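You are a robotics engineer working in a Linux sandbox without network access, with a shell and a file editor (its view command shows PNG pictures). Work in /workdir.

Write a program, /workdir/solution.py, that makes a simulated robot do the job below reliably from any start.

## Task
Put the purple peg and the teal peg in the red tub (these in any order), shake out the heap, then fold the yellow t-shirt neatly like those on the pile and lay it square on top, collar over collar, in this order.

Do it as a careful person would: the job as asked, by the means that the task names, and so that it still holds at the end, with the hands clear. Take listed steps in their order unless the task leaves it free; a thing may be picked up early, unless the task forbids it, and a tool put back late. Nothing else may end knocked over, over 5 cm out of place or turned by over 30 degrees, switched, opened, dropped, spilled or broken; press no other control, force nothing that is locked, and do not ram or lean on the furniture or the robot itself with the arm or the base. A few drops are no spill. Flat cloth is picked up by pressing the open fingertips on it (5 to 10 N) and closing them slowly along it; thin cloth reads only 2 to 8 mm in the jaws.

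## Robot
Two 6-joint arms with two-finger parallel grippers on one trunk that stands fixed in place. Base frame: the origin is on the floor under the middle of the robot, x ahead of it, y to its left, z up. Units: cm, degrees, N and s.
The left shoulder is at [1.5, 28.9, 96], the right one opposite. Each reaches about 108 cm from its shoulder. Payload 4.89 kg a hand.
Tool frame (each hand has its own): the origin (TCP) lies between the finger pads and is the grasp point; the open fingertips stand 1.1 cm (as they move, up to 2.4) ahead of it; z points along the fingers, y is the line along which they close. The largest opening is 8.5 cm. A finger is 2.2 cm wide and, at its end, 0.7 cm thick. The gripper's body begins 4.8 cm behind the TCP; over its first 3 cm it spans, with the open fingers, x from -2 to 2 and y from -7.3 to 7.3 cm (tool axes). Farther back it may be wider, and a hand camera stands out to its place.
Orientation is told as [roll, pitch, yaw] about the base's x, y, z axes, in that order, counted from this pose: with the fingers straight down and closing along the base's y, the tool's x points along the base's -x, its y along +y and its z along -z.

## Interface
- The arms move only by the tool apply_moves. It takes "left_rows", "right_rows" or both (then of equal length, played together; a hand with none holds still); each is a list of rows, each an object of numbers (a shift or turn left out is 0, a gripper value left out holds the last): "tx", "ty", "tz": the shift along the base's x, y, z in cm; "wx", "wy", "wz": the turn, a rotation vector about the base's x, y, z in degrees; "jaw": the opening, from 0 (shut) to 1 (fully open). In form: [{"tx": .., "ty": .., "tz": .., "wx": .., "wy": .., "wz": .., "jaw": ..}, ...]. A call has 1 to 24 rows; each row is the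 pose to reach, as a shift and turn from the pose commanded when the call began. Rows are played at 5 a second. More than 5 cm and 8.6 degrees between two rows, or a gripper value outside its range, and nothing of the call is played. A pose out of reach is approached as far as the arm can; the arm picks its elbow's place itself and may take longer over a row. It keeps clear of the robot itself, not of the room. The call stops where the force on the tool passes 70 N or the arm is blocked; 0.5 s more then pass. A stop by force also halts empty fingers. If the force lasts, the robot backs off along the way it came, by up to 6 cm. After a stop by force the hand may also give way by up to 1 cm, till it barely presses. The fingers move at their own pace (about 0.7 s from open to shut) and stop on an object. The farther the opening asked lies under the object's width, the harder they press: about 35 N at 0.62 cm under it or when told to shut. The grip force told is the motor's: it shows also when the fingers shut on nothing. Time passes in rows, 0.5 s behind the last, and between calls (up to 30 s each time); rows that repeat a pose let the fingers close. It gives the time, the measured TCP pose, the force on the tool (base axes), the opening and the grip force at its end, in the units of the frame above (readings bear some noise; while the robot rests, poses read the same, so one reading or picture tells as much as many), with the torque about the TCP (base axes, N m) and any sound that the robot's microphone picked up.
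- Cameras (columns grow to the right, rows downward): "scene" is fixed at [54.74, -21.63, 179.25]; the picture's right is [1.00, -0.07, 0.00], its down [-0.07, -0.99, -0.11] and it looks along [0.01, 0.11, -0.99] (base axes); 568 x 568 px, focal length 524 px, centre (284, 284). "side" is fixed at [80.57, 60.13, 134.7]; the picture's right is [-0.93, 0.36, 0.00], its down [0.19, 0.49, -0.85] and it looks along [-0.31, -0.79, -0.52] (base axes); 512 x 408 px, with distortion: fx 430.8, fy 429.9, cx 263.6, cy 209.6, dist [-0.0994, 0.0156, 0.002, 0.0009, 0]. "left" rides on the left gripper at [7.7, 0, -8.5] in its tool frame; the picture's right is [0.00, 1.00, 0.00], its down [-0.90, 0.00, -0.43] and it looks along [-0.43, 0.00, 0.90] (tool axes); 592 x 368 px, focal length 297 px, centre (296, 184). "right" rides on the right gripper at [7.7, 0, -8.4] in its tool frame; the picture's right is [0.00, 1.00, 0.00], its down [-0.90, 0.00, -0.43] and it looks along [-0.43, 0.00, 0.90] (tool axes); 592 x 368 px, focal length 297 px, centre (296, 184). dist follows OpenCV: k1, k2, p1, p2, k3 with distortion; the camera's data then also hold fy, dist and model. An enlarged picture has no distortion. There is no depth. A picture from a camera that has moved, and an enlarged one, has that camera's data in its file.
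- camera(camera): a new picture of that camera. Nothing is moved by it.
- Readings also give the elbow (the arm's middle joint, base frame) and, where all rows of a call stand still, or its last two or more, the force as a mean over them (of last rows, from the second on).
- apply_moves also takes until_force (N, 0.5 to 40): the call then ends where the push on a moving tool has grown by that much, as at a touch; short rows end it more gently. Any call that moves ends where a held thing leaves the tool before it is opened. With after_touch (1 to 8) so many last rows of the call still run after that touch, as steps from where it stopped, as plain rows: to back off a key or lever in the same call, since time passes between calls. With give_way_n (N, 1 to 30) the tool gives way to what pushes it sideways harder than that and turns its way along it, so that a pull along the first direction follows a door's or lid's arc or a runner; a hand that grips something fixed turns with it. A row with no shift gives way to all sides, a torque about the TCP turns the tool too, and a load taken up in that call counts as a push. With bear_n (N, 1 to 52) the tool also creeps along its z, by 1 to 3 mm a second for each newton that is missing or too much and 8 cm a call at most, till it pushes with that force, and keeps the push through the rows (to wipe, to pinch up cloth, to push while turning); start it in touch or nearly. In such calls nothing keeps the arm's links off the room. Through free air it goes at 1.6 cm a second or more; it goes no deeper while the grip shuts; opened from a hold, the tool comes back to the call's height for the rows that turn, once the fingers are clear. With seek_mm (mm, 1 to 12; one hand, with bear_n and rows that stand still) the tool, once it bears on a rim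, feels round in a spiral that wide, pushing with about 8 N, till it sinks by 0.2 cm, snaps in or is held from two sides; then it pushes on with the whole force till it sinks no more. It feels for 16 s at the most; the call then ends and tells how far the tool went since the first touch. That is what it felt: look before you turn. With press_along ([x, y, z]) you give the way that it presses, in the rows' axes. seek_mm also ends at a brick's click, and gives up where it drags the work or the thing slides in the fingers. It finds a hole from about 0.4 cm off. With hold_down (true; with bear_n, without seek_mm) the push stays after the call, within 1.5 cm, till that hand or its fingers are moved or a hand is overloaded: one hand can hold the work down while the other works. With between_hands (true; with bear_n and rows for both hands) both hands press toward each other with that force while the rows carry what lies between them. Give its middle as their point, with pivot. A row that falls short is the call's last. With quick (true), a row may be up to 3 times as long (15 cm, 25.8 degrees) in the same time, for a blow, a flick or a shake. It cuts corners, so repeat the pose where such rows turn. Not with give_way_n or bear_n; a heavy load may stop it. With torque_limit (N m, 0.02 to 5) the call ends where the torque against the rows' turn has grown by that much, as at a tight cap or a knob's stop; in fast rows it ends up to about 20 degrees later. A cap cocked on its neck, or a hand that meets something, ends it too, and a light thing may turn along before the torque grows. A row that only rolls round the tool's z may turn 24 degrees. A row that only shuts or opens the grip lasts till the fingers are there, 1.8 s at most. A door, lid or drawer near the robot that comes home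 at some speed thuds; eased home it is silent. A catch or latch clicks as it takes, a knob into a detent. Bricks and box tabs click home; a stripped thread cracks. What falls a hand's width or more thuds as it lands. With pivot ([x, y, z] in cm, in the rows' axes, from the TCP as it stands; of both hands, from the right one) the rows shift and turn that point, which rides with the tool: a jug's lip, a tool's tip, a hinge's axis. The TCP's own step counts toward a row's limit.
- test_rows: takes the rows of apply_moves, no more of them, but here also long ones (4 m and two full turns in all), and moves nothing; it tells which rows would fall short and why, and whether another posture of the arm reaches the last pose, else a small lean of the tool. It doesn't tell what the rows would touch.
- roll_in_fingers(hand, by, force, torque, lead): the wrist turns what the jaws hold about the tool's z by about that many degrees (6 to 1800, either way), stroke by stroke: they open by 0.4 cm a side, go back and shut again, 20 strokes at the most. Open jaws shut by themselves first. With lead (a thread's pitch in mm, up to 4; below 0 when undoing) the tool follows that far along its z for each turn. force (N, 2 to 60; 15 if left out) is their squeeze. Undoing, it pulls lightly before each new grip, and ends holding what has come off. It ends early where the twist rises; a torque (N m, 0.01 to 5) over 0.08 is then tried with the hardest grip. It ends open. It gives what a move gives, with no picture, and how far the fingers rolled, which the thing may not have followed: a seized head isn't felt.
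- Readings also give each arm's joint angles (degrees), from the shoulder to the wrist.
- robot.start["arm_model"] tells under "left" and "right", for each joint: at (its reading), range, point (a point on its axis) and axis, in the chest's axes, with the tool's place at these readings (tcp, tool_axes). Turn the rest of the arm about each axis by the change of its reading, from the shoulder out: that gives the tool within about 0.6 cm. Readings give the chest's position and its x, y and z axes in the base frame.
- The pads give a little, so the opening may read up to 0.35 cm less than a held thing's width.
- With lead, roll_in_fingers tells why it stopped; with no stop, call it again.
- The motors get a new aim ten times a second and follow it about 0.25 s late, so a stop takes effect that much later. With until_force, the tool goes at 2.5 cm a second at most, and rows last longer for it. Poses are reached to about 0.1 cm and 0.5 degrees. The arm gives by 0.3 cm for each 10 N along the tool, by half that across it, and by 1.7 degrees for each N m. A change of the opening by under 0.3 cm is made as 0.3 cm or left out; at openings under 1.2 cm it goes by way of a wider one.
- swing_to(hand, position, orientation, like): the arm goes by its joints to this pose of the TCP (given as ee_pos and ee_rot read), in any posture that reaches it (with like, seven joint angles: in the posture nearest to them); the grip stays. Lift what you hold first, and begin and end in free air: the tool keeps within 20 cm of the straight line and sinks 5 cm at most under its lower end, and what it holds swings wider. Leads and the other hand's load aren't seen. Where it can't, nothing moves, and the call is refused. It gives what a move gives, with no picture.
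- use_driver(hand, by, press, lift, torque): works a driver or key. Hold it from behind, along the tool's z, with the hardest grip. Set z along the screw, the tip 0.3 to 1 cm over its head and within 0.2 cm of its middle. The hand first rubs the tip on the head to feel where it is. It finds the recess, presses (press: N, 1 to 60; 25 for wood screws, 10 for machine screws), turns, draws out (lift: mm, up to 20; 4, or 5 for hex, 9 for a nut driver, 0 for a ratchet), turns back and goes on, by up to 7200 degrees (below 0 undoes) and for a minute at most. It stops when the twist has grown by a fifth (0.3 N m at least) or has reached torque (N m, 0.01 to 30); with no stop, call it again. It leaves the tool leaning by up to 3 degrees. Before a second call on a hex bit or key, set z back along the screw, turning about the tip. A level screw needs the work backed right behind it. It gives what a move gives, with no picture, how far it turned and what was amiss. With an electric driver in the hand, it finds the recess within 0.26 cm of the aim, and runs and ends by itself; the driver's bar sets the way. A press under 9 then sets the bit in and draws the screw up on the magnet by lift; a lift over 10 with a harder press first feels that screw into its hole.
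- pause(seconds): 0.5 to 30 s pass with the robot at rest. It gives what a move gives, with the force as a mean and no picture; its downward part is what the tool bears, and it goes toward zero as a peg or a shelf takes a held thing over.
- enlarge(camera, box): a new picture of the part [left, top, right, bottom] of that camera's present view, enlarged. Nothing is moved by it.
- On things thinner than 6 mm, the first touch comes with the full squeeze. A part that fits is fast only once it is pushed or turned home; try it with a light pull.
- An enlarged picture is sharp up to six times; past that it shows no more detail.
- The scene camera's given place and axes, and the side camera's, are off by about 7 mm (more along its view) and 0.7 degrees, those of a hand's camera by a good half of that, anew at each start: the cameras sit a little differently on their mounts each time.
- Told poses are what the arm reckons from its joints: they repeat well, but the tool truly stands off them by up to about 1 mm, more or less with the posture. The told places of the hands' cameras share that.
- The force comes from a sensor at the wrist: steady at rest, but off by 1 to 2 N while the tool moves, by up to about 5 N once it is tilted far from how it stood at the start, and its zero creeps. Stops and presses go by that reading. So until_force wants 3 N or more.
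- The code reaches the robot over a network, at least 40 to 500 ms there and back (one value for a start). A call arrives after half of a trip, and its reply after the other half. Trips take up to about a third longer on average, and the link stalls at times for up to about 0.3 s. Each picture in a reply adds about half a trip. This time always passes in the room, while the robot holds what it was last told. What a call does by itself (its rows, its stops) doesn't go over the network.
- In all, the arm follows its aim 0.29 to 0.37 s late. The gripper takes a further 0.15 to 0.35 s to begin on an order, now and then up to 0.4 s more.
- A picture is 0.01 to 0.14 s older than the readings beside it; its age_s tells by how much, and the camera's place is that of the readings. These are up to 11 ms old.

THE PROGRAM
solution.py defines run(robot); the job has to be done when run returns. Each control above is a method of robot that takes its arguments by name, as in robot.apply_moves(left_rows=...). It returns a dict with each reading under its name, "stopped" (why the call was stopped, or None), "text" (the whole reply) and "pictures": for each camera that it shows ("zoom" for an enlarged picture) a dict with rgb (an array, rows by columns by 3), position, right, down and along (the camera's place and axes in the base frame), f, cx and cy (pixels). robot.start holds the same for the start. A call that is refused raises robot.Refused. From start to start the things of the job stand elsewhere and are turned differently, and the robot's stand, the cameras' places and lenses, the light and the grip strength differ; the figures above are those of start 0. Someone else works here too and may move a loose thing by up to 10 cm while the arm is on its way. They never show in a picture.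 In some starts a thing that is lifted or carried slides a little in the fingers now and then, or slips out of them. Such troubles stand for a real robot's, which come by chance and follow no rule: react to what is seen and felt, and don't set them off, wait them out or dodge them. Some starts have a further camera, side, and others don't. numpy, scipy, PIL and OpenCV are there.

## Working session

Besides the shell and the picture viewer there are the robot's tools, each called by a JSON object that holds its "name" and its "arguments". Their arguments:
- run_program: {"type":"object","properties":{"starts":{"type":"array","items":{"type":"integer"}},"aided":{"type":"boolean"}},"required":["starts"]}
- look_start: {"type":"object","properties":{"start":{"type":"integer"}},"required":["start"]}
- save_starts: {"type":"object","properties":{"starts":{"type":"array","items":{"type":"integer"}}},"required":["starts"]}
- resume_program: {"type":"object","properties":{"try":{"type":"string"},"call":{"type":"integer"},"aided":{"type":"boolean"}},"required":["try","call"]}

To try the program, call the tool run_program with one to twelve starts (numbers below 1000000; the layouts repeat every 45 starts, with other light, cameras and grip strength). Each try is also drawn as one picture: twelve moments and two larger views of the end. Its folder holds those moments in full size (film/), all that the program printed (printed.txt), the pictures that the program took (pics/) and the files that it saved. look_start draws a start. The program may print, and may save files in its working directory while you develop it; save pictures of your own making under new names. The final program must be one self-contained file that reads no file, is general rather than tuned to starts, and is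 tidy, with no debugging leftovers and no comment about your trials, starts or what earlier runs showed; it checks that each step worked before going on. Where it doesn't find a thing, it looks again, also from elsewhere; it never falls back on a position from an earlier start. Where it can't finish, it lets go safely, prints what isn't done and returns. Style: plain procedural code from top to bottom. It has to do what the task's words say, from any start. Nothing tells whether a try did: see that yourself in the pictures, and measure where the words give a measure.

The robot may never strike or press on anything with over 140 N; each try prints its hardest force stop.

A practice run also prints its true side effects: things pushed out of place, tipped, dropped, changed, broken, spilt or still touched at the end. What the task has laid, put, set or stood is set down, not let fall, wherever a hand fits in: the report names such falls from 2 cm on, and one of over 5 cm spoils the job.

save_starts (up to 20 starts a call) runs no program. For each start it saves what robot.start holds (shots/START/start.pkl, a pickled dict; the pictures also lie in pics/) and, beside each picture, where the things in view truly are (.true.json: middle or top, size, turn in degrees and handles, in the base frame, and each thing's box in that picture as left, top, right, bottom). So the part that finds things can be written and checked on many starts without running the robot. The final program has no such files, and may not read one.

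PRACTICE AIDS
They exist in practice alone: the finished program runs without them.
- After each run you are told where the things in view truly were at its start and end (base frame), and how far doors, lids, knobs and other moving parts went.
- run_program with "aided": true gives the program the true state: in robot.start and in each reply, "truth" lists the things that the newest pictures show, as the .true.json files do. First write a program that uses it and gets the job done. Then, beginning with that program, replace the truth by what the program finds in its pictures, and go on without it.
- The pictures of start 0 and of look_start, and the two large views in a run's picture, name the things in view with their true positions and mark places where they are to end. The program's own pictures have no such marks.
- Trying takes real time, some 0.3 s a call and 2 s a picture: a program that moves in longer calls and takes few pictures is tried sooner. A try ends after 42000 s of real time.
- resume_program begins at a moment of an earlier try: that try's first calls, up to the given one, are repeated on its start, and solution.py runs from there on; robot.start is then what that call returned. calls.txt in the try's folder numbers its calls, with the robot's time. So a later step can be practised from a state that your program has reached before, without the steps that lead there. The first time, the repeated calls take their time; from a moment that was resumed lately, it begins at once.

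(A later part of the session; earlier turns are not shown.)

```bash
cd /workdir && cat src/p/3_see.py
```

```text
# ---------------------------------------------------------------- seeing

def tints(rgb):
    """Redness, yellowness and brightness of each pixel, as logarithms relative to the table's wood."""
    level = np.log(cv2.GaussianBlur(rgb.astype(np.float32), (0, 0), 0.7) + 6)
    tint = np.dstack([level[..., 0] - level[..., 1], level[..., 1] - level[..., 2], level[..., 1]])
    wood = (abs(tint[..., 0] - 0.2) < 0.15) & (abs(tint[..., 1] - 0.35) < 0.16) & (tint[..., 2] > 4.6)
    if wood.mean() < 0.01:
        return tint - np.float32([0.17, 0.32, 5.15])
    wood &= tint[..., 1] > np.percentile(tint[wood][:, 1], 80) - 0.08
    return tint - np.median(tint[wood], 0)


def coloured(tint, colour):
    red, yellow, bright = np.moveaxis(tint, -1, 0)
    if colour == "wood":
        return (abs(red) < 0.16) & (yellow > -0.115) & (yellow < 0.25) & (bright > -0.9)
    if colour == "yellow":
        return (abs(red) < 0.25) & (yellow >= np.clip(0.15 - 0.4 * bright, 0.15, 0.25)) & (bright > -1.8)
    if colour == "red":
        return (red > 0.36) & (yellow > -0.4) & (bright > -2.2)
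    if colour == "purple":
        return (red > 0.0) & (yellow < -0.62) & (bright > -1.8)
    if colour == "teal":
        return (red < -0.68) & (yellow > -0.48) & (bright > -1.0)
    if colour == "blue":
        return (red < -0.28) & (yellow < -0.42) & (bright > -1.3)
    return (abs(red) < 0.3) & (yellow < -0.15) & (bright > -0.3)


def photograph(hand):
    """A picture from a hand's camera, with its tints. The part that the fingers may hide is blanked."""
    picture = dict(state["robot"].camera(camera=hand)["pictures"][hand])
    keep(hand, picture)  #dev
    picture["tint"] = tints(picture["rgb"])
    rows, columns = np.indices(picture["rgb"].shape[:2])
    between_fingers = (state["reply"][hand + "_width"] / 2 - 1.0) / 10.8
    low = (rows - picture["cy"]) / picture["f"] > 0.13
    picture["tint"][low & (abs(columns - picture["cx"]) / picture["f"] > between_fingers)] = np.nan
    return picture


def from_above(picture, height, every=1):
    """The picture's tints on the map, for things at this height over the table. Unseen cells are NaN."""
    places = MAP[::every, ::every]
    rays = np.dstack([places, np.full(places.shape[:2], state["table"] + height)]) - picture["position"]
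    right, down, depth = np.moveaxis(rays @ np.column_stack([picture[axis] for axis in ("right", "down", "along")]), -1, 0)
    scale = picture["f"] / np.maximum(depth, 1e-3)
    columns, rows = np.clip(picture["cx"] + right * scale, -9, 9999), np.clip(picture["cy"] + down * scale, -9, 9999)
    return cv2.remap(picture["tint"], columns.astype(np.float32), rows.astype(np.float32), cv2.INTER_LINEAR,
                     borderValue=(np.nan,) * 3)


def blurred(layer, radius):
    return cv2.GaussianBlur(layer.astype(np.float32), (0, 0), radius / CELL)


def agreed(views, colour, share=0.5):
    """The cells that have the colour in this share of the views that show them."""
    votes = blurred(sum(coloured(view, colour) for view in views), 0.35)
    return votes > share * blurred(sum(np.isfinite(view[..., 0]) for view in views), 0.35) + 1e-3


def distance_from(mask):
    return cv2.distanceTransform((~mask).astype(np.uint8), cv2.DIST_L2, 5) * CELL


def closed(mask, radius):
    """The mask with its gaps of this radius filled."""
    return distance_from(distance_from(mask) > radius) > radius


def patches(mask, least_area):
    """The mask's connected patches with their holes filled, largest first."""
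    contours = cv2.findContours(mask.astype(np.uint8), cv2.RETR_EXTERNAL, cv2.CHAIN_APPROX_SIMPLE)[0]
    contours = [contour for contour in contours if cv2.contourArea(contour) * CELL ** 2 >= least_area]
    return [cv2.drawContours(np.zeros(mask.shape, np.uint8), [contour], 0, 1, -1) > 0
            for contour in sorted(contours, key=cv2.contourArea, reverse=True)]


def hull(mask):
    corners = cv2.convexHull(cv2.findNonZero(mask.astype(np.uint8)))
    return cv2.fillConvexPoly(np.zeros(mask.shape, np.uint8), corners, 1) > 0


def viewpoints(place, height, direction, slant=25):
    """Options for choose: poses whose camera, at this height, looks at the place along a direction."""
    poses = []
    slants = np.arange(slant, 56, 3.0)
    for each in slants:
        view = pose(place - height * np.tan(np.radians(each)) * heading(direction), height, direction,
                    (each - 16) * heading(direction), FULL_OPENING)
        view[:3] -= tool_axes(view[None])[0] @ [7.7, 0, -8.5 - FINGER_LENGTH]
        poses.append(view)
    return np.array(poses), (slants - slant) / 10


def look(place, height=58):
    """Pictures of the place from both hands."""
    travel(choose({hand: viewpoints(place, height, -33 * SIDE[hand]) for hand in HANDS}))
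    return [photograph(hand) for hand in HANDS]


def seen_free(views, blur):
    """The cells at which any view shows the bare table or the shirt."""
    return np.any([blurred(coloured(view, "wood") | coloured(view, "yellow"), blur) > 0.5 for view in views], 0)


def map_table(pictures):
    """Notes the table top, the room that is free for cloth, and the things that the hands must clear."""
    views = [from_above(picture, 0) for picture in pictures]
    free = seen_free(views, 0.6)
    for shirt in patches(agreed(views, "yellow", 0.3), 60):
        free |= hull(shirt) & (distance_from(shirt) < 3)
    for tub in patches(agreed([from_above(picture, 2.8) for picture in pictures], "red", 0.3), 40):
        free &= ~tub
    largest = patches(free, 500)
    if not largest:
        raise Mishap("the table is not in view")
    state["top"] = hull(largest[0])
    state["room"] = distance_from(~free) - distance_from(free)
    unseen = np.all([np.isnan(view[..., 0]) for view in views], 0)
    things = ~free & (distance_from(unseen | ~state["top"]) > 1.5)
    low = distance_from(agreed(views, "red", 0.3)) < 2.5
    middling = distance_from(agreed(views, "blue", 0.3)) < 6
    state["obstacles"] = [(0.0, distance_from(state["top"]))]
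    for height, part in ((3.2, things & low), (4.5, things & middling)):
        found = patches(part, 40)
        if found:
            state["obstacles"].append((height, distance_from(np.any(found, 0))))
    state["elbow room"] = np.full(free.shape, 99.0)
    solid = ~seen_free([from_above(picture, RIM_HEIGHT) for picture in pictures], 0.4)
    for tall in patches(things & ~low & ~middling, 40):
        if distance_from(~state["top"])[tall].max() > 8:
            for rim in [tall] + patches(solid & (distance_from(tall) < 6), 40):
                state["elbow room"] = np.minimum(state["elbow room"], distance_from(rim) - RIM_MARGIN)
    state["obstacles"].append((RIM_HEIGHT + 0.5, state["elbow room"]))


def survey():
    """Finds the table, and its height by sight and then by touch. Returns the pictures that it took."""
    state["table"] = min(state[hand][2] for hand in HANDS) - 28
    travel({hand: np.array([46, 20 * SIDE[hand] - 4, 128, -15 * SIDE[hand], 5, -2 * SIDE[hand], FULL_OPENING])
            for hand in HANDS})
    pictures = [photograph(hand) for hand in HANDS]
    heights, mismatch = np.arange(-22, 22, 0.5), []
    for height in heights:
        first, second = [from_above(picture, height, 3) for picture in pictures]
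        both = np.isfinite(first[..., 0] + second[..., 0])
        differ = sum(coloured(first, colour) != coloured(second, colour) for colour in ("wood", "red", "purple", "teal"))
        mismatch.append(differ[both].mean() if both.any() else 9)
    state["table"] += heights[ndimage.gaussian_filter1d(np.array(mismatch), 1.5).argmin()]
    note("table by sight", state["table"])  #dev
    map_table(pictures)

    bare = np.all([~coloured(from_above(picture, 0), "yellow") for picture in pictures], 0) & (state["room"] > 0)
    ease = np.minimum(distance_from(~bare), 8) - 0.05 * np.linalg.norm(MAP - [65, -10], axis=-1)
    spot = MAP.reshape(-1, 2)[ease.argmax()]
    state["table"] = feel(pose(spot, 4, 0), 9)
    note("table by touch", state["table"], spot)  #dev
    map_table(pictures)
    return pictures


def find_shirt(pictures, height, share=0.5):
    """The shirt's cells on the map and the views that they were taken from."""
    views = [from_above(picture, height) for picture in pictures]
    found = patches(closed(agreed(views, "yellow", share), 0.8), 60)
    if not found:
        raise Mishap("the shirt is not in view")
    state["shirt"] = cells(found[0]).mean(0)
    return found[0], views


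def find_folded(pictures, height):
    """The folded shirt's cells, with those of its print, which may lie along its edge."""
    shirt, views = find_shirt(pictures, height)
    away = distance_from(hull(shirt))
    votes = 0
    for view in views:
        pale = coloured(view, "white") & (state["elbow room"] > 2) & (away < 6)
        painted = pale & (view[..., 2] > view[pale, 2].max(initial=0.25) - 0.35)
        cloth = (away < 11) & (blurred(coloured(view, "yellow") | painted, 0.2) > 0.5)
        votes += sum(patches(closed(cloth, 1.8), 60)[:1])
    return patches(blurred(votes + 0.1 * shirt, 0.5) > len(views) / 2, 60)[0]


def print_area(shirt, views, colours):
    """How many square cm of the shirt show these colours of its print."""
    inside = (distance_from(~hull(shirt)) > 0.8) & (state["elbow room"] > 3)
    return sum((agreed(views, colour, 0.4) & inside).sum() for colour in colours) * CELL ** 2


def measure_shirt(shirt, axis):
    """The frame of a shirt, spread or folded, whose collar lies along about this axis: the middle of its
    lower edge, its axis, and the body's width and length."""
    points = cells(shirt)
    low, high = np.percentile(points @ axis, (1, 99))
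    high = min(low + 19, high - 3.5)
    edges = [edge_line(points, side * left_of(axis), (low + 2.5) * axis, high * axis) for side in (1, -1)]
    left = unit(edges[0][1] - edges[1][1])
    axis = -left_of(left)
    middle = (edges[0][0] + edges[1][0]) / 2
    width = (edges[0][0] - edges[1][0]) @ left
    origin = middle - np.median(outline(points - middle, -axis, np.linspace(-0.4, 0.4, 9) * width)) * axis
    length = np.sort(outline(points - origin, axis, np.arange(-8, 9, 2)))[-3]
    return {"origin": origin, "axis": axis, "width": width, "length": length, "middle": origin + length / 2 * axis,
            "area": len(points) * CELL ** 2}


def find_pile(pictures):
    for picture in pictures:
        found = patches(coloured(from_above(picture, 3), "blue") & (distance_from(state["top"]) < 3), 60)
        if found:
            return {"middle": cells(found[0]).mean(0), "height": 4.0}
    return None


def pile_pictures():
    """Pictures of the pile from two sides."""
    place, pictures = state["pile"]["middle"], []
    for direction in (-42, 42):
        direction += angle_of(place - ARM_FOOT["right"][:2])
        travel({"left": parked("left"), **choose({"right": viewpoints(place, 40, direction)})})
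        pictures.append(photograph("right"))
    return pictures


def collar_end(pictures, folded, height):
    """The direction, along the rectangle of a folded shirt, of the end at which its collar shows."""
    brightness = np.nanmean([from_above(picture, height)[..., 2] for picture in pictures] + [MAP[..., 0] * 0], 0)
    detail = abs(blurred(brightness, 0.25) - blurred(brightness, 0.8))
    along = (MAP - folded["middle"]) @ folded["axis"]
    central = abs((MAP - folded["middle"]) @ left_of(folded["axis"])) < 5.5
    ahead, behind = [detail[central & (abs(end * along - folded["length"] / 2 + 4.7) < 2.3)].mean() for end in (1, -1)]
    note("collar detail", round(ahead, 4), round(behind, 4))  #dev
    return folded["axis"] * (1 if ahead > behind else -1)


def measure_pile(pictures, height):
    """The frame of the pile's top shirt."""
    views = [from_above(picture, height - 1.0) for picture in pictures]
    found = patches(agreed(views, "blue", 0.6) & (distance_from(state["top"]) < 5), 150)
    if not found:
        raise Mishap("the pile is not in view")
    axis = collar_end(pictures, rectangle(cells(found[0])), height - 0.5)
    frame = measure_shirt(found[0], axis)
    return {**frame, "middle": frame["middle"] + COLLAR_STAND / 2 * frame["axis"], "height": height}


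def locate_pile():
    """Looks at the pile until it is found where it was expected. Returns the last pictures."""
    for _ in range(3):
        pictures = pile_pictures()
        before, state["pile"] = state["pile"], measure_pile(pictures, state["pile"]["height"])
        note("pile", state["pile"]); snap("pile")  #dev
        if np.linalg.norm(state["pile"]["middle"] - before["middle"]) < 5:
            break
    return pictures


def study_pile(pictures):
    """Finds the pile, feels its height and measures its top shirt."""
    state["pile"] = search(find_pile, pictures, "pile")
    pictures = locate_pile()
    spot = state["pile"]["middle"] - 3 * unit(state["pile"]["middle"] - ARM_FOOT["right"][:2])
    height = feel(choose({"right": leaning(pose(spot, 11, 90))})["right"], 10) - state["table"]
    state["pile"] = measure_pile(pictures, height)
    note("pile felt", state["pile"])  #dev
```

```bash
cd /workdir && cat src/p/4_pegs.py
```

```text
# ---------------------------------------------------------------- the pegs

def find_thing(pictures, colour, height, lengths, widths):
    """The rectangle of a thing of this colour and size on the table, or None."""
    for picture in pictures:
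        view = from_above(picture, height)
        mask = coloured(view, colour) & (distance_from(state["top"]) < lengths[0] / 2)
        for shirt in patches(coloured(view, "yellow"), 60):
            mask &= ~hull(shirt)
        for patch in patches(closed(mask, 0.5), 3):
            thing = rectangle(cells(patch))
            whole = np.isfinite(view[distance_from(patch) < 0.8]).all()
            if whole and lengths[0] < thing["length"] < lengths[1] and widths[0] < thing["width"] < widths[1]:
                return thing
    return None


def find_peg(pictures, colour):
    return find_thing(pictures, colour, 1.0, (6, 11.5), (0.8, 4.5))


def find_tub(pictures):
    return find_thing(pictures, "red", 2.6, (12, 19), (6.5, 13))


def search(finder, pictures, name):
    """What the finder makes of the pictures; failing that, of new ones from all over the table."""
    thing = finder(pictures)
    top = cells(state["top"])
    near = top[np.linalg.norm(top, axis=1) < 105].mean(0)
    for offset in ((0, 0), (-15, 0), (0, -22), (0, 22), (12, -10)):
        if thing is not None:
            break
        thing = finder(look(near + offset, 52))
    if thing is None:
        raise GiveUp("the %s was not found" % name)
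    return thing


def in_tub(peg, tub):
    offset = peg["middle"] - tub["middle"]
    return (abs(offset @ tub["axis"]) < tub["length"] / 2 - 2.5
            and abs(offset @ left_of(tub["axis"])) < tub["width"] / 2 - 0.8)


def nearer_hand(place):
    return min(HANDS, key=lambda hand: reach_to(hand, place))


def home_in(hand, thing, finder, height, opening):
    """Hovers over a thing and looks again until it is found right below the hand."""
    other = HANDS[1 - HANDS.index(hand)]
    for _ in range(4):
        wish = pose(thing["middle"], height, wrap(angle_of(thing["axis"]), 180), opening=opening)
        travel({other: parked(other), **choose({hand: leaning(wish)})})
        seen = finder([photograph(hand)])
        if seen is None:
            travel(choose({hand: leaning(pose(thing["middle"] - [8, 0], 32, 0, opening=opening))}))
            seen = finder([photograph(hand)])
            if seen is None:
                break
        elif np.linalg.norm(seen["middle"] - thing["middle"]) < 2.5:
            return seen
        thing = seen
    raise Mishap("a thing is no longer where it was seen")


def put_peg_in_tub(colour, peg, tub, corner):
    hand = nearer_hand(peg["middle"])
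    peg = home_in(hand, peg, lambda pictures: find_peg(pictures, colour), 9, 5.5)
    note(colour, peg); snap("peg")  #dev
    yaw = state[hand][3] + wrap(angle_of(peg["axis"]) - state[hand][3], 180)
    grasp = choose({hand: pitched(peg["middle"], 0.3, [yaw], 5.5)})[hand]
    move({hand: shifted(grasp, up=2.5)})
    if play(rows_through([{hand: grasp}], 1.0), until_force=8):
        raise Mishap("the fingers came down on something")
    move({hand: shifted(grasp, opening=1.3)})
    move({hand: shifted(state[hand], up=8)})
    if not 1.4 < state["reply"][hand + "_width"] < 2.4:
        raise Mishap("the peg is not in the fingers")

    tub = home_in(hand, tub, find_tub, 19, 1.3)
    note("tub", tub); snap("tub")  #dev
    axis = tub["axis"] * np.sign(tub["axis"] @ heading(state[hand][3]))
    spot = tub["middle"] + corner * (1.5 * left_of(axis) + 1.8 * axis)
    over = pose(spot, 4.5, state[hand][3] + wrap(angle_of(axis) - state[hand][3]), opening=1.3)
    move({hand: over})
    play(rows_through([{hand: shifted(over, up=-3.8)}], 1.0), until_force=5)
    if state[hand][2] - state["table"] > 3.0:
        raise Mishap("the peg does not go into the tub")
    move({hand: shifted(state[hand], opening=2.6)})
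    move({hand: shifted(over, up=14.5, opening=2.6)})


def put_pegs_in_tub(pictures):
    tub = search(find_tub, pictures, "red tub")
    pegs = {colour: search(lambda new: find_peg(new, colour), pictures, colour + " peg") for colour in ("purple", "teal")}
    for _ in range(6):
        outside = [colour for colour in pegs if not in_tub(pegs[colour], tub)]
        if not outside:
            return
        for colour in outside:
            try:
                put_peg_in_tub(colour, pegs[colour], tub, 1 if colour == "purple" else -1)
            except Mishap:
                note("MISHAP", sys.exc_info()[1])  #dev
                let_go()
                break
        pictures = look(np.mean([tub["middle"]] * 2 + [peg["middle"] for peg in pegs.values()], 0), 52)
        tub = search(find_tub, pictures, "red tub")
        pegs = {colour: search(lambda new: find_peg(new, colour), pictures, colour + " peg") for colour in pegs}
        note("pegs", [in_tub(peg, tub) for peg in pegs.values()]); snap("pegs")  #dev
    raise GiveUp("a peg would not go into the tub")
```

```bash
cd /workdir && sed -n 1,330p src/p/5_cloth.py
```

```text
# ---------------------------------------------------------------- pinching cloth

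def pinch(places, across, opening, turn, follows, height, steps, lean=(0, 0)):
    """Presses each hand's open fingertips on the cloth at its place and shuts them along a direction, in so
    many steps. Each hand shifts by its follow as it shuts, and it can turn on by turn afterwards."""
    square = wrap(angle_of(across) - 90, 180)
    yaws = {hand: [yaw + twist for yaw in (square, square - 180, square + 180)
                   if abs(yaw) < 140 and abs(yaw + turn + 20 * SIDE[hand]) < 148
                   for twist in (0, -10, 10, -20, 20, -30, 30, -40, 40)] for hand in places}
    if len(places) == 1:
        travel({hand: parked(hand) for hand in HANDS if hand not in places})
    options, rows = {}, {}
    for hand, place in places.items():
        poses, costs = pitched(place, height, yaws[hand] or [square], opening, lean)
        options[hand] = poses, costs + 10 * arm_balls(hand, shifted(poses, follows[hand], 2.4))[1]
    down = choose(options)
    for hand in down:
        shut = shifted(down[hand], follows[hand], opening=0.0)
        down[hand][:3] += finger_shortening(opening) * tool_axes(down[hand][None])[0, :, 2]
        rows[hand] = np.vstack([np.linspace(down[hand], shifted(shut, opening=1.4), steps + 1)[1:], shut])
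    near_rim = map_value(state["elbow room"], list(places.values())).min() < ELBOW_ROOM
    travel({hand: shifted(down[hand], up=7.0 if near_rim else 2.4) for hand in down})
    if play(rows_through([down], 0.9), until_force=28):
        state["elbow room"] -= 1.0
        raise Missed("the fingers came down on something")
    if play(rows) or not hold_cloth(down):
        raise Missed("the fingers caught no cloth")
    hand_shots("pinch", down)  #dev


def pinch_edge(grips, across, turn=0.0, opening=EDGE_OPENING, height=0.0, lean=(0, 0)):
    """Pinches the shirt's edge at each hand's grip. The outer finger sweeps the edge toward the inner one."""
    inward = {hand: across * np.sign((state["shirt"] - grips[hand]) @ across) for hand in grips}
    pinch({hand: grips[hand] + (opening / 2 - EDGE_CLEARANCE) * inward[hand] for hand in grips}, across, opening, turn,
          {hand: EDGE_FOLLOW * opening / 2 * inward[hand] for hand in grips}, height, 4, lean)


def release(aways, opening=3.5):
    """Opens the jaws and draws each hand off the cloth in its direction."""
    move({hand: shifted(state[hand], opening=opening) for hand in aways})
    wishes = [{hand: shifted(state[hand], share * aways[hand], up) for hand in aways} for share, up in ((1, 0.3), (1.3, 5))]
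    for wish in wishes:
        for hand in wish:
            wish[hand][:2] = within_reach(hand, wish[hand][:2], max(reach_to(hand, state[hand][:2]), MAX_REACH))
    move(*with_leans(wishes), pace=2.5)


def lowered(poses, height):
    return {hand: shifted(high, up=min(state["table"] + height - high[2], 0)) for hand, high in poses.items()}


def let_go():
    """Lowers whatever the hands hold to the table, opens them and lifts them clear."""
    holding = [hand for hand in HANDS if holds(hand)]
    if any(state[hand][2] > state["table"] + 18 for hand in holding):
        for hand in HANDS:
            if hand not in holding:
                play(rows_through([{hand: shifted(state[hand], up=3)}, {hand: parked(hand)}]))
        room = np.minimum(state["room"], 16) - 0.15 * np.linalg.norm(MAP - [70, -5], axis=-1)
        state["shirt"] = MAP.reshape(-1, 2)[room.argmax()]
        across = state["shirt"] - np.mean([state[hand][:2] for hand in holding], 0)
        over = {hand: shifted(state[hand], across) for hand in holding}
        play(rows_through(with_leans([over, lowered(over, 10)]), 3.0))
    if any(state[hand][2] > state["table"] + 3 for hand in holding):
        play(rows_through(with_leans([lowered({hand: state[hand] for hand in holding}, 2)]), 1.0), until_force=5)
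    shut = [hand for hand in HANDS if state[hand][6] < 1.4]
    if shut:
        play(rows_through([{hand: shifted(state[hand], opening=4.0) for hand in shut}]))
    play(rows_through([raised({hand: state[hand] for hand in HANDS})]))


def persist(step, *arguments):
    """Runs a step that begins with a look at the shirt, and runs it again after a missed pinch."""
    for _ in range(2):
        try:
            return step(*arguments)
        except Missed:
            note("MISSED", sys.exc_info()[1])  #dev
            let_go()
    return step(*arguments)


def see_shirt(height, share=0.5):
    return find_shirt(look(state["shirt"]), height, share)


# ---------------------------------------------------------------- shaking out

def find_site(footprint, reached, angles, wish):
    """The place and direction on the table at which a footprint has room and the hands reach their
    points. All are given as (ahead, to the left); reached lists (hand, point, radius)."""
    origins = MAP[::4, ::4].reshape(-1, 2)
    origins = origins[np.linalg.norm(origins - wish, axis=1) < 30]
    best = (np.inf, None, None)
    for angle in angles:
        frame = axes_of(heading(angle))
        room = map_value(state["room"], origins[:, None] + footprint @ frame).min(1)
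        cost = np.maximum(2.0 - room, 0) ** 2 + 0.04 * np.linalg.norm(origins - wish, axis=1) + abs(angle - angles[0]) / 10
        for hand, point, radius in reached:
            places = origins + point @ frame
            cost += np.maximum(reach_to(hand, places) - radius, 0) ** 2 / 30
            cost += np.maximum(ELBOW_ROOM - map_value(state["elbow room"], places), 0) ** 2 / 8
        if cost.min() < best[0]:
            best = (cost.min(), origins[cost.argmin()], frame[0])
    note("site", best[0], best[1], angle_of(best[2]))  #dev
    return best[1:]


def covering(profile):
    """Points all over a symmetric shape, given as (ahead, half width) pairs."""
    stations, halves = np.transpose(profile)
    return np.array([(ahead, share * np.interp(ahead, stations, halves))
                     for ahead in np.union1d(stations, np.arange(stations[0], stations[-1], 3))
                     for share in np.linspace(-1, 1, 11)])


def pair(middle, axis, span, height, yaws, lean=0.0):
    """Poses for two hands that hold an edge square to the axis."""
    return {hand: pose(middle + SIDE[hand] * span / 2 * left_of(axis), height, yaws[hand], lean * axis) for hand in HANDS}


def hand_span():
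    return np.linalg.norm(state["left"][:2] - state["right"][:2])


def hand_turn(places, axis):
    """By how much the line between the hands must turn to lie square to the axis."""
    return wrap(angle_of(left_of(axis)) - angle_of(places["left"][:2] - places["right"][:2]))


def draw_taut(goal):
    """Moves the hands toward a goal until the cloth between them pulls."""
    check_grip(HANDS)
    play(rows_through([goal], 0.5), until_force=3)
    check_grip(HANDS)


def hang_and_shake(middle, axis, drop, loose, widest):
    """Lifts the pinched shirt clear of the table, draws it taut between the hands and shakes it.
    Returns the hands' yaws."""
    start, span = (state["left"][:2] + state["right"][:2]) / 2, hand_span()
    turn = hand_turn(state, axis)
    loose = max(loose, span - 1)
    widest = max(widest, loose + 3)
    wishes = []
    for share, rise in ((0, 0.25), (0.15, 0.55), (0.4, 0.8), (0.7, 1)):
        wishes.append(pair(start + share * (middle - start), heading(angle_of(axis) - (1 - share) * turn),
                           span + share * (loose - span), rise * (drop + 3),
                           {hand: state[hand][3] + share * turn for hand in HANDS}))
    yaws = {hand: state[hand][3] + turn for hand in HANDS}
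    *goals, highest = with_leans(wishes + [pair(middle, axis, widest, drop + 14, yaws)])
    taut = {hand: shifted(highest[hand], up=-11) for hand in HANDS}
    inward = (loose - widest) / 2 * left_of(axis)
    move(*goals, choose({hand: leaning(shifted(taut[hand], SIDE[hand] * inward)) for hand in HANDS}))
    draw_taut(taut)
    high, = with_leans([{hand: shifted(state[hand], up=11) for hand in HANDS}])
    if play({hand: np.repeat([high[hand], state[hand]] * 2, (2, 2, 2, 4), 0) for hand in HANDS}, quick=True):
        raise Mishap("the shake was cut short")
    check_grip(HANDS)
    fixed_shots("hang")  #dev
    return yaws


def pinch_heap(points, axis):
    """Pinches a heap at the two ends of its longest span, for holding it square to the axis."""
    angle = max(range(-135, 45, 3), key=lambda each: np.ptp(points @ heading(each)))
    places = {}
    for hand in HANDS:
        end = farthest(points, -SIDE[hand] * heading(angle))
        places[hand] = points[np.linalg.norm(points - end, axis=1) < 4].mean(0)
    note("ends", places)  #dev
    pinch(places, left_of(heading(angle)), HEAP_OPENING, hand_turn(places, axis), dict.fromkeys(HANDS, (0, 0)), 0.2, 0)


def pinch_sleeves(points, frame, axis):
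    """Pinches a spread shirt by its sleeves, for holding it square to the axis."""
    upper = points[(points - frame["origin"]) @ frame["axis"] > 0.55 * frame["length"]]
    grips = {hand: farthest(upper, (-0.3, SIDE[hand]) @ axes_of(frame["axis"])) for hand in HANDS}
    note("sleeves", grips)  #dev
    pinch_edge(grips, left_of(frame["axis"]), hand_turn(grips, axis))


def shake_by_ends(frame, loose):
    """Takes the heap by its ends, or a shirt with a known frame by its sleeves, shakes it and lays it down
    sideways. The hands part by at least loose as they lift it. Returns the direction of the free edge."""
    shirt = see_shirt(0.5, 0.85)[0]
    snap("heap", shirt)  #dev
    start = SLEEVE_DROP - 3
    origin, axis = find_site(covering([(3, 10), (10, 15), (start - 8, 16.5), (start - 0.5, 16.5)]),
                             [("right", (start, -21), 98), ("right", (0, -20), 96), ("left", (0, 20), 78)],
                             [90, 86, 82, 94], state["shirt"] - [2, 19])
    if frame:
        pinch_sleeves(cells(shirt), frame, axis)
    else:
        pinch_heap(cells(shirt), axis)
    yaws = hang_and_shake(origin + start * axis, axis, SLEEVE_DROP, loose, 44)
    wishes = [pair(origin + ahead * axis, axis, hand_span() - slack, height, yaws)
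              for ahead, height, slack in ((start - 5, SLEEVE_DROP - 8, 0.5), (10, 10.5, 1), (0, 2.0, 2))]
    move(*with_leans(wishes), pace=3.5)
    release(dict.fromkeys(HANDS, -0.5 * axis), 5.0)
    state["shirt"] = origin + 12 * axis
    return axis


def shake_by_hem(outward, least_area):
    """Takes the shirt, if it covers this area, by the corners of the hem that lies outward, shakes it and
    swings it out face down, with the hem toward the robot. Returns the direction of the collar."""
    shirt, views = see_shirt(0.5)
    snap("lay1", shirt); note("area", len(cells(shirt)) * CELL ** 2, least_area)  #dev
    if len(cells(shirt)) * CELL ** 2 < least_area:
        raise Mishap("the shirt is still wrapped up")
    note("print", *[print_area(shirt, views, (colour,)) for colour in ("red", "teal", "blue", "white")])  #dev
    face_up = print_area(shirt, views, ("red",)) < print_area(shirt, views, ("teal", "white")) + 1
    corners = [farthest(cells(shirt), heading(angle_of(outward) + turn)) for turn in (38, -38)]
    along = unit(corners[0] - corners[1])
    footprint = covering([(-2.5, 8), (-0.5, 16), (2, 17), (6, 16), (19, 15.5), (24, 19), (30, 23), (36, 23), (41, 10)])
    hem, axis = find_site(footprint,
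                          [(hand, (ahead, aside * SIDE[hand]), 97) for hand in HANDS
                           for ahead, aside in ((SWING_REACH, 14), (32, 20), (3, 15.5))],
                          [0, -4, 4, -8, 8, -12, 12, -16, 16], state["shirt"] - [20, -7])
    ways = [dict(zip(hands, (corners[0] - 1.5 * along, corners[1] + 1.5 * along))) for hands in (HANDS, HANDS[::-1])]
    grips = min(ways if face_up else ways[::-1],
                key=lambda way: (abs(hand_turn(way, axis)) > 125,
                                 max(reach_to(hand, way[hand]) for hand in HANDS) > MAX_REACH))
    note("hem", corners, face_up, grips)  #dev
    pinch_edge(grips, left_of(along), hand_turn(grips, axis))
    yaws = hang_and_shake(hem + (SWING_REACH - 26) * axis, axis, HEM_DROP, 24, 32)

    span = min(hand_span(), 33)
    far, landed = with_leans([pair(hem + SWING_REACH * axis, axis, span, HEM_DROP + 5.5, yaws, 15),
                              pair(hem + EDGE_BITE * axis, axis, span - 1, 1.3, yaws, 20)])
    move({hand: shifted(far[hand], -26 * axis, -3) for hand in HANDS})
    rows = {}
    for hand in HANDS:
        throw = [shifted(far[hand], back * axis, up) for back, up in ((-18, -2), (-8, -1), (0, 0), (-1, -7), (-4, -14))]
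        rows[hand] = np.vstack([throw, np.linspace(throw[-1], landed[hand], 10)[1:]])
    note("swing", far, landed, [arm_balls(hand, rows[hand])[1].max() for hand in HANDS])  #dev
    if play(rows, quick=True):
        raise Mishap("the swing was cut short")
    check_grip(HANDS)
    release(dict.fromkeys(HANDS, -1.5 * axis))
    state["shirt"] = hem + 20 * axis
    return axis


def lies_flat(shirt, frame):
    """Whether the body has its full length, and its full width all the way up from the hem."""
    points, left, stations = cells(shirt) - frame["origin"], left_of(frame["axis"]), np.arange(2.5, 20, 2.5)
    widths = outline(points, left, -stations) + outline(points, -left, stations)
    note("widths", widths)  #dev
    return widths.min() > 0.63 * frame["length"] and frame["length"] > 1.2 * frame["width"]


def stray_hem(shirt, frame, axis):
    """The direction of a hem that has landed on another side than the edge that was held, or None.
    A hem is an end of the shirt that fills a rectangle of the body's width. If the held edge is too
    wide to be one, the likeliest other end will do."""
    width, depth, likeness = 1.8 * state["pile"]["width"], 10.5, {}
    for angle in angle_of(axis) + np.arange(-120, 121, 3):
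        ahead, aside = axes_of(heading(angle)) @ cells(shirt).T
        end = aside[ahead > ahead.max() - depth]
        inside = (abs(end - end.mean()) < width / 2).sum()
        likeness[angle] = inside / (width * depth / CELL ** 2 + len(end) - inside)
    best = max(likeness, key=likeness.get)
    note("stray hem", best, likeness[best])  #dev
    sideways = frame["width"] > 1.13 * width and frame["length"] > width
    return heading(best) if sideways or likeness[best] > 0.865 else None


def shake_out():
    """Shakes the shirt out until it lies flat and face down. Returns its cells and its frame."""
    frame, hem, folded_area = None, None, state["pile"]["area"]
    for attempt in range(8):
        try:
            if hem is None:
                hem = persist(shake_by_ends, frame, 0 if attempt else 32)
            if attempt < FORCE_WRAP: raise Mishap("forced")  #dev
            axis = persist(shake_by_hem, hem, 0 if attempt % 3 == 2 else 1.7 * folded_area)
            shirt, views = see_shirt(0.5)
            frame = measure_shirt(shirt, axis)
            note("frame", frame); snap("lay2", shirt)  #dev
            if attempt < FORCE_REDO: hem = None; continue  #dev
            if lies_flat(shirt, frame) and print_area(shirt, views, ("teal", "white")) < 15:
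                return shirt, frame
            hem = stray_hem(shirt, frame, axis)
            if frame["area"] < 2.8 * folded_area:
                frame = None
        except Mishap:
            note("MISHAP", sys.exc_info()[1])  #dev
            let_go()
            frame, hem = None, None
    raise GiveUp("the shirt would not lie flat")


# ---------------------------------------------------------------- folding

def carry_over(grips, line, outward, rests):
    """Carries the edge that was pinched at the grips in an arch across a line, to rest at each hand's height."""
    wishes = []
    for angle in (35, 70, 105, 145, 180):
        wish, share = {}, angle / 180
        for hand, grip in grips.items():
            radius = max((grip - line) @ outward - EDGE_BITE, 1.0)
            beyond = (state[hand][:2] - line) @ outward
            slack = np.interp(radius, (4, 10), (-0.5, 0.6))
            aside = radius * heading(angle)[0] + (beyond - radius) * max(1 - 2 * share, 0) + slack * share
            wish[hand] = pose(within_reach(hand, state[hand][:2] + (aside - beyond) * outward),
                              FOLD_ARCH * radius * heading(angle)[1] + rests[hand] * min(1.6 * share + 0.3, 1),
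                              state[hand][3], FOLD_LEAN * share * outward)
        wishes.append(wish)
    move(*with_leans(wishes), pace=3.0)
    check_grip(grips)
    hand_shots("fold", grips)  #dev
    release(dict.fromkeys(grips, -3.0 * outward), 3.0)


def side_grips(shirt, frame, far_hand, outward):
    """Where to take a side of the shirt: its sleeve by the far hand, and by the other hand near the hem,
    where there is room."""
    points = cells(shirt)
    ahead = (points - frame["origin"]) @ frame["axis"]
    edge = np.array([farthest(points[abs(ahead - station) < 0.6], outward) for station in np.arange(2.4, 6)])
    low = edge[np.minimum(map_value(state["elbow room"], edge), ELBOW_ROOM).argmax()]
    sleeve = farthest(points[ahead > frame["length"] / 2], unit(outward + 0.3 * frame["axis"])) - 0.5 * frame["axis"]
    return {hand: sleeve if hand == far_hand else low for hand in HANDS}


def fold_side(shirt, frame, far_hand, line, outward, layers):
    """Folds what lies beyond a line in across it. Returns the shirt's cells afterwards."""
    for attempts_left in range(4, -1, -1):
```

```bash
cd /workdir && sed -n 330,800p src/p/5_cloth.py
```

```text
    for attempts_left in range(4, -1, -1):
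        grips = side_grips(shirt, frame, far_hand, outward)
        grips = {hand: grip for hand, grip in grips.items() if (grip - line) @ outward > 2.2}
        note("side", far_hand, grips, line, outward)  #dev
        if not grips:
            return shirt
        if not attempts_left:
            raise Mishap("a side of the shirt would not fold in")
        try:
            pinch_edge(grips, outward)
            carry_over(grips, line, outward, {hand: 1.3 + 0.5 * layers if hand == far_hand else 1.6 for hand in grips})
        except Mishap:
            note("MISSED", sys.exc_info()[1])  #dev
            let_go()
        shirt = see_shirt(0.7)[0]
        snap("side", shirt)  #dev


def fold_sides(shirt, frame):
    """Folds both sides in, to the width of the pile, and the hem a little narrower so that it will not show.
    Returns the shirt's cells afterwards."""
    excess = 0.0
    for layers, hand, creep in zip((1, 2), HANDS, FOLD_CREEPS):
        outward = SIDE[hand] * left_of(frame["axis"])
        line = frame["origin"] + ((state["pile"]["width"] + WIDTH_MARGIN) / 2 - TAPER - excess / 2) * outward
        outward = unit(outward - (TAPER + SIDE[hand] * COLLAR_SHIFT) / frame["length"] * frame["axis"])
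        shirt = fold_side(shirt, frame, hand, line + creep * outward, outward, layers)
        upper_half = -SIDE[hand] * frame["length"] * np.linspace(0.5, 0.85, 7)
        excess = np.clip(np.median(outline(cells(shirt) - line, outward, upper_half)), -1.2, 1.2)
        note("excess", 0, excess)  #dev
    return shirt


def end_grip(shirt, frame, side, inset=2.1):
    """The point of a folded shirt's lower edge just inside its left (1) or right (-1) corner."""
    points = cells(shirt) - frame["origin"]
    corner = np.median(outline(points, side * left_of(frame["axis"]), -side * np.arange(3, 8)))
    aside = side * (corner - inset)
    reach = outline(points, -frame["axis"], [-aside])[0]
    return frame["origin"] + np.array([-reach, aside]) @ axes_of(frame["axis"])


def fold_hem_up(shirt, axis):
    """Folds the hem up toward the collar, to the length of the pile. If the collar lies too far off, the
    shirt is first drawn nearer."""
    for _ in range(3):
        strip = measure_shirt(shirt, axis)
        note("strip", strip)  #dev
        axis = strip["axis"]
        grips = {hand: end_grip(shirt, strip, SIDE[hand]) for hand in HANDS}
        half = strip["length"] - state["pile"]["length"] - LENGTH_MARGIN
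        try:
            pinch_edge(grips, axis)
        except Missed:
            note("MISSED", sys.exc_info()[1])  #dev
            let_go()
            shirt = see_shirt(0.7)[0]
            continue
        nearer = max(reach_to(hand, grips[hand] + (2 * half - EDGE_BITE) * axis) for hand in HANDS) - 99
        note("nearer", nearer)  #dev
        if nearer > 2.5:
            wishes = [{hand: shifted(state[hand], -back * axis, 6) for hand in HANDS} for back in (0, nearer - 2.2)]
            move(*with_leans(wishes), pace=2.5)
            grips = {hand: grips[hand] - nearer * axis for hand in HANDS}
        line = (grips["left"] + grips["right"]) / 2 + half * axis
        carry_over(grips, line, -unit(2 * half * axis + HEM_SHIFT * left_of(axis)), dict.fromkeys(HANDS, 2.8))
        state.update(shirt=line + 11 * axis, collar=axis)
        return
    raise Mishap("the hem would not fold up")


# ---------------------------------------------------------------- stacking

def see_folded(front_up):
    """The cells and the frame of the folded shirt on the table."""
    pictures = look(state["shirt"], 50)
    shirt = find_folded(pictures, 1.2)
    folded = measure_shirt(shirt, state["collar"])
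    note("bundle", folded); snap("bundle", shirt)  #dev
    if any(abs(folded[size] - state["pile"][size]) > 5.5 for size in ("width", "length")):
        raise GiveUp("the folded shirt has not the size of those on the pile")
    if front_up and print_area(shirt, [from_above(picture, 1.2) for picture in pictures], ("red", "white")) < 5:
        raise GiveUp("the folded shirt does not lie front up")
    return shirt, folded


def tuck_in():
    """Lays whatever sticks out at a side of the folded shirt back onto it. Returns its cells and its frame."""
    middle = state["shirt"]
    shirt, folded = see_folded(front_up=False)
    for hand in HANDS:
        outward = SIDE[hand] * left_of(state["collar"])
        line, tip = middle + (state["pile"]["width"] / 2 - 1) * outward, farthest(cells(shirt), outward)
        note("tuck", hand, (tip - line) @ outward)  #dev
        if (tip - line) @ outward > STICKING_OUT:
            pinch_edge({hand: tip}, outward)
            carry_over({hand: tip}, line, outward, {hand: 2.8})
            shirt, folded = see_folded(front_up=False)
    return shirt, folded


def turn_over():
    """Lifts the folded shirt by the corners of its last fold and lays it down front up, turned so that the
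    right one of these corners points toward the pile."""
    shirt, folded = tuck_in()
    axis, length = folded["axis"], folded["length"]
    edge, facing = find_site(covering([(-2, 10), (length + LAY_DRAG, 10)]),
                             [("left", (3, -6.5), 91), ("right", (3, 6.5), 88), ("right", (length - 4, 6.5), 88)],
                             FLIP_ANGLES, state["pile"]["middle"] + [-18, 34])
    turn = wrap(angle_of(-facing) - angle_of(axis))
    pinch_edge({hand: end_grip(shirt, folded, SIDE[hand]) for hand in HANDS}, axis, turn, FOLD_OPENING, 0.15)
    start, span = (state["left"][:2] + state["right"][:2]) / 2, hand_span() + 0.3
    yaws = {hand: state[hand][3] for hand in HANDS}
    wishes = [pair(start + ahead * axis, axis, span, height, yaws) for ahead, height in ((1, 7), (4, 17), (4, length + 4))]
    across = edge + (length + LAY_DRAG + 1) * facing - start - 4 * axis
    wishes += [pair(start + 4 * axis + share * across, heading(angle_of(axis) + share * turn), span, length + 4,
                    {hand: yaws[hand] + share * turn for hand in HANDS}, -share * LAY_LEAN) for share in (0.33, 0.67, 1)]
    wishes += [pair(edge + ahead * facing, -facing, span, height, {hand: yaws[hand] + turn for hand in HANDS}, -LAY_LEAN)
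               for ahead, height in ((length / 2 + LAY_DRAG + 1, length / 2 + 2.5), (LAY_DRAG + 4, 4), (3, 1.6))]
    goals = with_leans(wishes)
    note("flip", turn, goals[5], goals[-1])  #dev
    move(*goals[:6], pace=3.0)
    check_grip(HANDS)
    move(*goals[6:], pace=2.2)
    check_grip(HANDS)
    release(dict.fromkeys(HANDS, -2.5 * facing), 3.5)
    state.update(shirt=edge + length / 2 * facing, collar=facing)


def held_corner(grip, folded):
    """Where a grip on the last fold ends up after the pinch, as (ahead, to the left) of the shirt's middle."""
    return axes_of(folded["axis"]) @ (grip - folded["middle"]) + [FOLD_OPENING - EDGE_CLEARANCE - 0.3, 0]


def drag_path(corner, axis, goal, new_axis):
    """A way for the right hand, which holds this corner, along which the trailing shirt swings from one axis
    to the other. Returns its places, how far the shirt has turned at each, and the way that it pulls at last."""
    start, lever = state["right"][:2], corner - [DRAG_CENTRE, 0]
    first, last = [unit(lever) @ axes_of(each) for each in (axis, new_axis)]
    trail = (lever @ lever + DRAG_SPREAD ** 2) / np.linalg.norm(lever)
    ends = start - trail * first, goal - trail * last
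    pulls = np.linalg.norm(goal - start) * np.linspace(0.1, 0.8, 12)
    share = np.linspace(0, 1, 49)[:, None]
    paths = []
    for out in pulls:
        for into in pulls:
            second, third = ends[0] + out * first, ends[1] - into * last
            near = (1 - share) ** 2 * ends[0] + 2 * share * (1 - share) * second + share ** 2 * third
            far = (1 - share) ** 2 * second + 2 * share * (1 - share) * third + share ** 2 * ends[1]
            paths.append(within_reach("right", near + share * (far - near) + trail * unit(far - near), DRAG_REACH))
    paths = np.array(paths)
    headings = np.tile(first, paths.shape[:2] + (1,))
    for step in range(1, len(share)):
        headings[:, step] = unit(paths[:, step] - paths[:, step - 1] + trail * headings[:, step - 1])
    slant = np.degrees(np.arccos(np.clip((unit(np.diff(paths, axis=1)) * headings[:, 1:]).sum(-1), -1, 1)))
    miss = np.degrees(np.linalg.norm(headings[:, -1] - last, axis=1))
    reach = reach_to("right", paths).max(1)
    hook = np.maximum(slant[:, -8:].max(1) - 50, 0)
    best = ((miss ** 2 + hook ** 2) / 4 + (slant.max(1) / 15) ** 2 + slant[:, -8:].mean(1) / 10
            + np.maximum(reach - 100, 0) / 5).argmin()
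    note("path miss", miss[best], "slant", slant[best].max(), slant[best, -1], "reach", reach[best])  #dev
    return paths[best, ::2], wrap(angle_of(headings[best, ::2].T) - angle_of(first)), last


def drag_poses(places, turns, yaw, lean, floor):
    """Poses that draw the pinched corner through the places: high enough to clear the pile's edge, and at last
    down to a floor of this height. The hand's yaw and lean turn with the shirt."""
    pile, wishes = state["pile"], []
    for place, turn in zip(places, turns):
        outside = (abs(axes_of(pile["axis"]) @ (place - pile["middle"])) - [pile["length"] / 2, pile["width"] / 2]).max()
        height = min(np.interp(outside, (6, 9 + DRAG_LIFT), (pile["height"] + DRAG_LIFT, 5)),
                     floor + 1.6 + DRAG_DESCENT * np.linalg.norm(places[-1] - place))
        wishes.append({"right": pose(place, height, yaw + turn, lean @ axes_of(heading(turn)))})
    return with_leans(wishes)


def drag(poses, pace=3.0):
    """Draws the pinched corner through the poses and notes where that leaves the shirt."""
    yaw = state["right"][3]
    trouble = play(rows_through(poses, pace))
    state["collar"] = heading(angle_of(state["collar"]) + state["right"][3] - yaw)
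    state["shirt"] = state["right"][:2] + (7, 6) @ axes_of(state["collar"])
    if trouble or not hold_cloth(["right"]):
        raise Missed(trouble or "the cloth slipped out of the fingers")


def see_collar_half(expected, axis):
    """The middle of the trailing shirt's collar half, which is expected at this place and along this axis."""
    travel(choose({"left": viewpoints(expected, 42, -55)}))
    points = cells(find_shirt([photograph("left")], 1.0)[0])
    return points[points @ axis > np.percentile(points @ axis, 99.5) - 11].mean(0)


def bent_way(places, last, wanted, trailing, cramped):
    """The last places of the drag, bent inward by about the wanted swerve. They are bent farther if the pull
    would pass so wide of the pile's middle that it might twist the pile."""
    pile, swerve = state["pile"], np.clip(wanted, *SWERVES)
    askew = np.clip(swerve - wanted, 0, MOST_ASKEW)
    bend = np.interp(LAST_LEG, (0, 0.35, 0.7, 1), (0, 1, 1, 0))[:, None] * left_of(-last)
    shift = askew * ASKEW_SHIFT + cramped * np.outer(1 - LAST_LEG, CRAMPED_SHIFT)
    way = within_reach("right", places + swerve * bend + shift @ axes_of(pile["axis"]), DRAG_REACH)
    wide = np.mean([(pile["middle"] - place) @ left_of(unit(trailing - place)) for place in way[:4]])
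    more = np.clip(1.4 * (wide - np.interp(cramped, (0, 1), WIDEST_PULLS)), 0, min(2.0, MOST_ASKEW - askew))
    note("BEND wanted", wanted, "swerve", swerve, "askew", askew, "wide", wide, "more", more)  #dev
    return way + more * bend


def draw_onto_pile():
    """Pinches the right corner of the last fold and draws the shirt by it up onto the pile. The hand pinches
    with a lean, so that righting it raises the other corner too. Near the end the left hand looks how the
    shirt trails, and the rest of the way is bent to set it straight."""
    shirt, folded = see_folded(front_up=True)
    axis, pile = folded["axis"], state["pile"]
    for inset in np.arange(2.3, 5.5, 0.5):
        grip = end_grip(shirt, folded, -1, inset)
        corner = held_corner(grip, folded)
        goal = pile["middle"] + (corner - OVERSHOOT) @ axes_of(pile["axis"])
        if reach_to("right", goal) < MAX_REACH:
            break
    note("inset", inset)  #dev
    turn = wrap(angle_of(pile["axis"]) - angle_of(axis))
    pinch_edge({"right": grip}, axis, turn, FOLD_OPENING, 0.15, -CORNER_PITCH * left_of(axis))
    yaw, lean = state["right"][3], (12, -DRAG_PITCH) @ axes_of(axis)
    places, turns, last = drag_path(corner, axis, goal, pile["axis"])
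    to_go = np.linalg.norm(places - goal, axis=1)
    stop = max(abs(to_go - LOOK_DISTANCE).argmin(), 2)
    note("drag", corner, goal, "held", state["right"], "stop", places[stop], turns[stop], turns[-1], to_go[stop])  #dev
    drag(drag_poses(places, turns, yaw, lean, pile["height"])[:stop + 1])

    collar_half = (folded["middle"] + (folded["length"] / 2 - 5.5) * axis - places[0]) @ axes_of(heading(turns[stop]))
    seen = see_collar_half(places[stop] + collar_half, heading(angle_of(axis) + turns[stop]))
    error = wrap(angle_of(seen - places[stop]) - angle_of(collar_half))
    wanted = (HEADING_AIM - error - 1.5 * (turns[-1] - turn)) / TURN_PER_SWERVE
    note("DRAG", state["right"], "error", error, "miss", turns[-1] - turn, "swerve", wanted); snap("drag", n=1)  #dev
    rest = np.column_stack([np.interp(-LAST_LEG * to_go[stop], -to_go[stop:], each[stop:]) for each in (*places.T, turns)])
    cramped = np.interp(reach_to("right", places).max(), (DRAG_REACH - 2, DRAG_REACH), (0, 1))
    drag(drag_poses(bent_way(rest[:, :2], last, wanted, seen, cramped), rest[:, 2], yaw, lean, pile["height"]), 4.9)
    note("END", state["right"])  #dev
    release({"right": 2.0 * last}, 4.0)


def see_stack():
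    """The cells of the shirt on the pile, and the pictures that they were taken from."""
    pictures = pile_pictures()
    shirt = find_folded(pictures, state["pile"]["height"] + 1.2)
    note("laid", measure_shirt(shirt, state["pile"]["axis"])); snap("laid", shirt)  #dev
    return shirt, pictures


def follow_pile(shirt, pictures):
    """Notes how far the top of the pile was drawn back and twisted as the shirt came up. Returns the twist."""
    pile = state["pile"]
    views = [from_above(picture, pile["height"] - 1.0) for picture in pictures]
    bare = np.any([blurred(coloured(view, "wood"), 0.3) > 0.6 for view in views], 0)
    belongs = agreed(views, "blue", 0.6) * 1.0 - bare
    telling = (belongs != 0) & (distance_from(shirt) > 0.3) & (np.linalg.norm(MAP - pile["middle"], axis=-1) < 20)
    points = (cells(telling)[::3] - pile["middle"]) @ axes_of(pile["axis"]).T + [COLLAR_STAND / 2, 0]
    belongs, half, costs = belongs[telling][::3], np.array([pile["length"], pile["width"]]) / 2, {}
    for twist in range(-32, 1, 2):
        for ahead in np.arange(-5, 0.1, 0.5):
            for aside in np.arange(-3, 0.6, 0.5):
                outside = abs((points - [ahead, aside]) @ axes_of(heading(twist)).T) - half
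                misplaced = np.clip(belongs * outside.max(1) - 0.3, 0, 1).sum()
                costs[ahead, aside, twist] = misplaced + 0.8 * (np.hypot(ahead, aside) - twist / 8)
    ahead, aside, twist = min(costs, key=costs.get)
    note("drawn", ahead, aside, twist)  #dev
    if ahead < -1 or twist < -5:
        pile["middle"] = pile["middle"] + PILE_FOLLOW * np.array([ahead, aside]) @ axes_of(pile["axis"])
        pile["axis"] = heading(angle_of(pile["axis"]) + PILE_FOLLOW * twist)
    return twist


def laid_edges(shirt):
    """Where the laid shirt begins and ends, as (ahead, to the left) of the pile's middle."""
    pile = state["pile"]
    return np.percentile((cells(shirt) - pile["middle"]) @ axes_of(pile["axis"]).T, (0.3, 99.7), axis=0)


def best_tug(shirt):
    """The tug at the left (1) or right (-1) corner of the last fold that would set the laid shirt squarest
    on the pile, as (side, back, outward), or None if none is worth it."""
    axis = state["pile"]["axis"]
    skew = wrap(angle_of(measure_shirt(shirt, axis)["axis"]) - angle_of(axis))
    error = np.array([*laid_edges(shirt).mean(0), skew - USUAL_SKEW])
    costs = {None: ((error * ERROR_WEIGHTS) ** 2).sum() - LEAST_GAIN}
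    for side in SIDE.values():
        for back in np.arange(1.2, 7.6, 0.2):
            for outward in np.arange(-0.3 * back, 6.6, 0.25):
                remaining = error + (back - PLEAT_SLACK, outward) @ TUG_EFFECT * (1, side, side)
                costs[side, back, outward] = ((remaining * ERROR_WEIGHTS) ** 2).sum() + 0.03 * back ** 2
    note("error", error, min(costs, key=costs.get), costs[None] + LEAST_GAIN, min(costs.values()))  #dev
    return min(costs, key=costs.get)


def tug_corner(shirt, side, back, outward):
    """Pinches a corner of the laid shirt's last fold and draws it out."""
    pile = state["pile"]
    laid = measure_shirt(shirt, pile["axis"])
    pinch_edge({"right": end_grip(shirt, laid, side, 2.3)}, laid["axis"], 0, FOLD_OPENING, pile["height"] + 0.35)
    held, way = state["right"], (-back, side * outward) @ axes_of(pile["axis"])
    places = within_reach("right", held[:2] + np.outer((0.4, 1), way))
    drag(drag_poses(places, (0, 0), held[3], held[4:6], pile["height"]), 1.5)
    note("TUG", side, np.array([back, outward]), held, state["right"])  #dev
    release({"right": 2.0 * unit(way)}, 4.0)


def square_up():
    """Tugs at the laid shirt while that helps to square it with the pile, and checks its edges."""
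    shirt, pictures = see_stack()
    twist = follow_pile(shirt, pictures)
    for _ in range(3):
        tug = best_tug(shirt)
        if tug is None:
            break
        try:
            tug_corner(shirt, *tug)
        except Mishap:
            note("MISSED", sys.exc_info()[1])  #dev
            let_go()
        shirt = see_stack()[0]
    pile = state["pile"]
    misfit = abs(abs(laid_edges(shirt)) - [pile["length"] / 2, pile["width"] / 2] - PILE_ROUNDING).max()
    note("misfit", misfit, laid_edges(shirt).ravel())  #dev
    if misfit > TOLERANCE:
        raise GiveUp("an edge of the shirt lies %.1f cm off the pile's" % misfit)
    if twist < -MOST_TWIST:
        raise GiveUp("the top of the pile has been twisted by %d degrees" % -twist)


def run(robot):
    state.clear()
    state.update(robot=robot, reply=robot.start, obstacles=[])
    variant()  #dev
    state.update({hand: measured_pose(hand, 0) for hand in HANDS})
    left_to_do = ["put the pegs in the tub", "shake out the heap", "fold the t-shirt", "lay it square on the pile"]
    try:
        pictures = survey()
        snap("survey")  #dev
        put_pegs_in_tub(pictures)
        left_to_do.pop(0)
        study_pile(pictures)
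        find_shirt(pictures, 2.0)
        map_table(pictures + look(state["shirt"] - [8, 0]))
        shirt, frame = shake_out()
        left_to_do.pop(0)
        fold_hem_up(fold_sides(shirt, frame), frame["axis"])
        left_to_do.pop(0)
        persist(turn_over)
        locate_pile()
        persist(draw_onto_pile)
        square_up()
        left_to_do.pop(0)
    except (Mishap, GiveUp, robot.Refused, ValueError, IndexError) as trouble:
        note("TROUBLE", trouble, __import__("traceback").format_exc()); fixed_shots("trouble")  #dev
        let_go()
        print("Not done: %s (%s)." % (", ".join(left_to_do), trouble))
```

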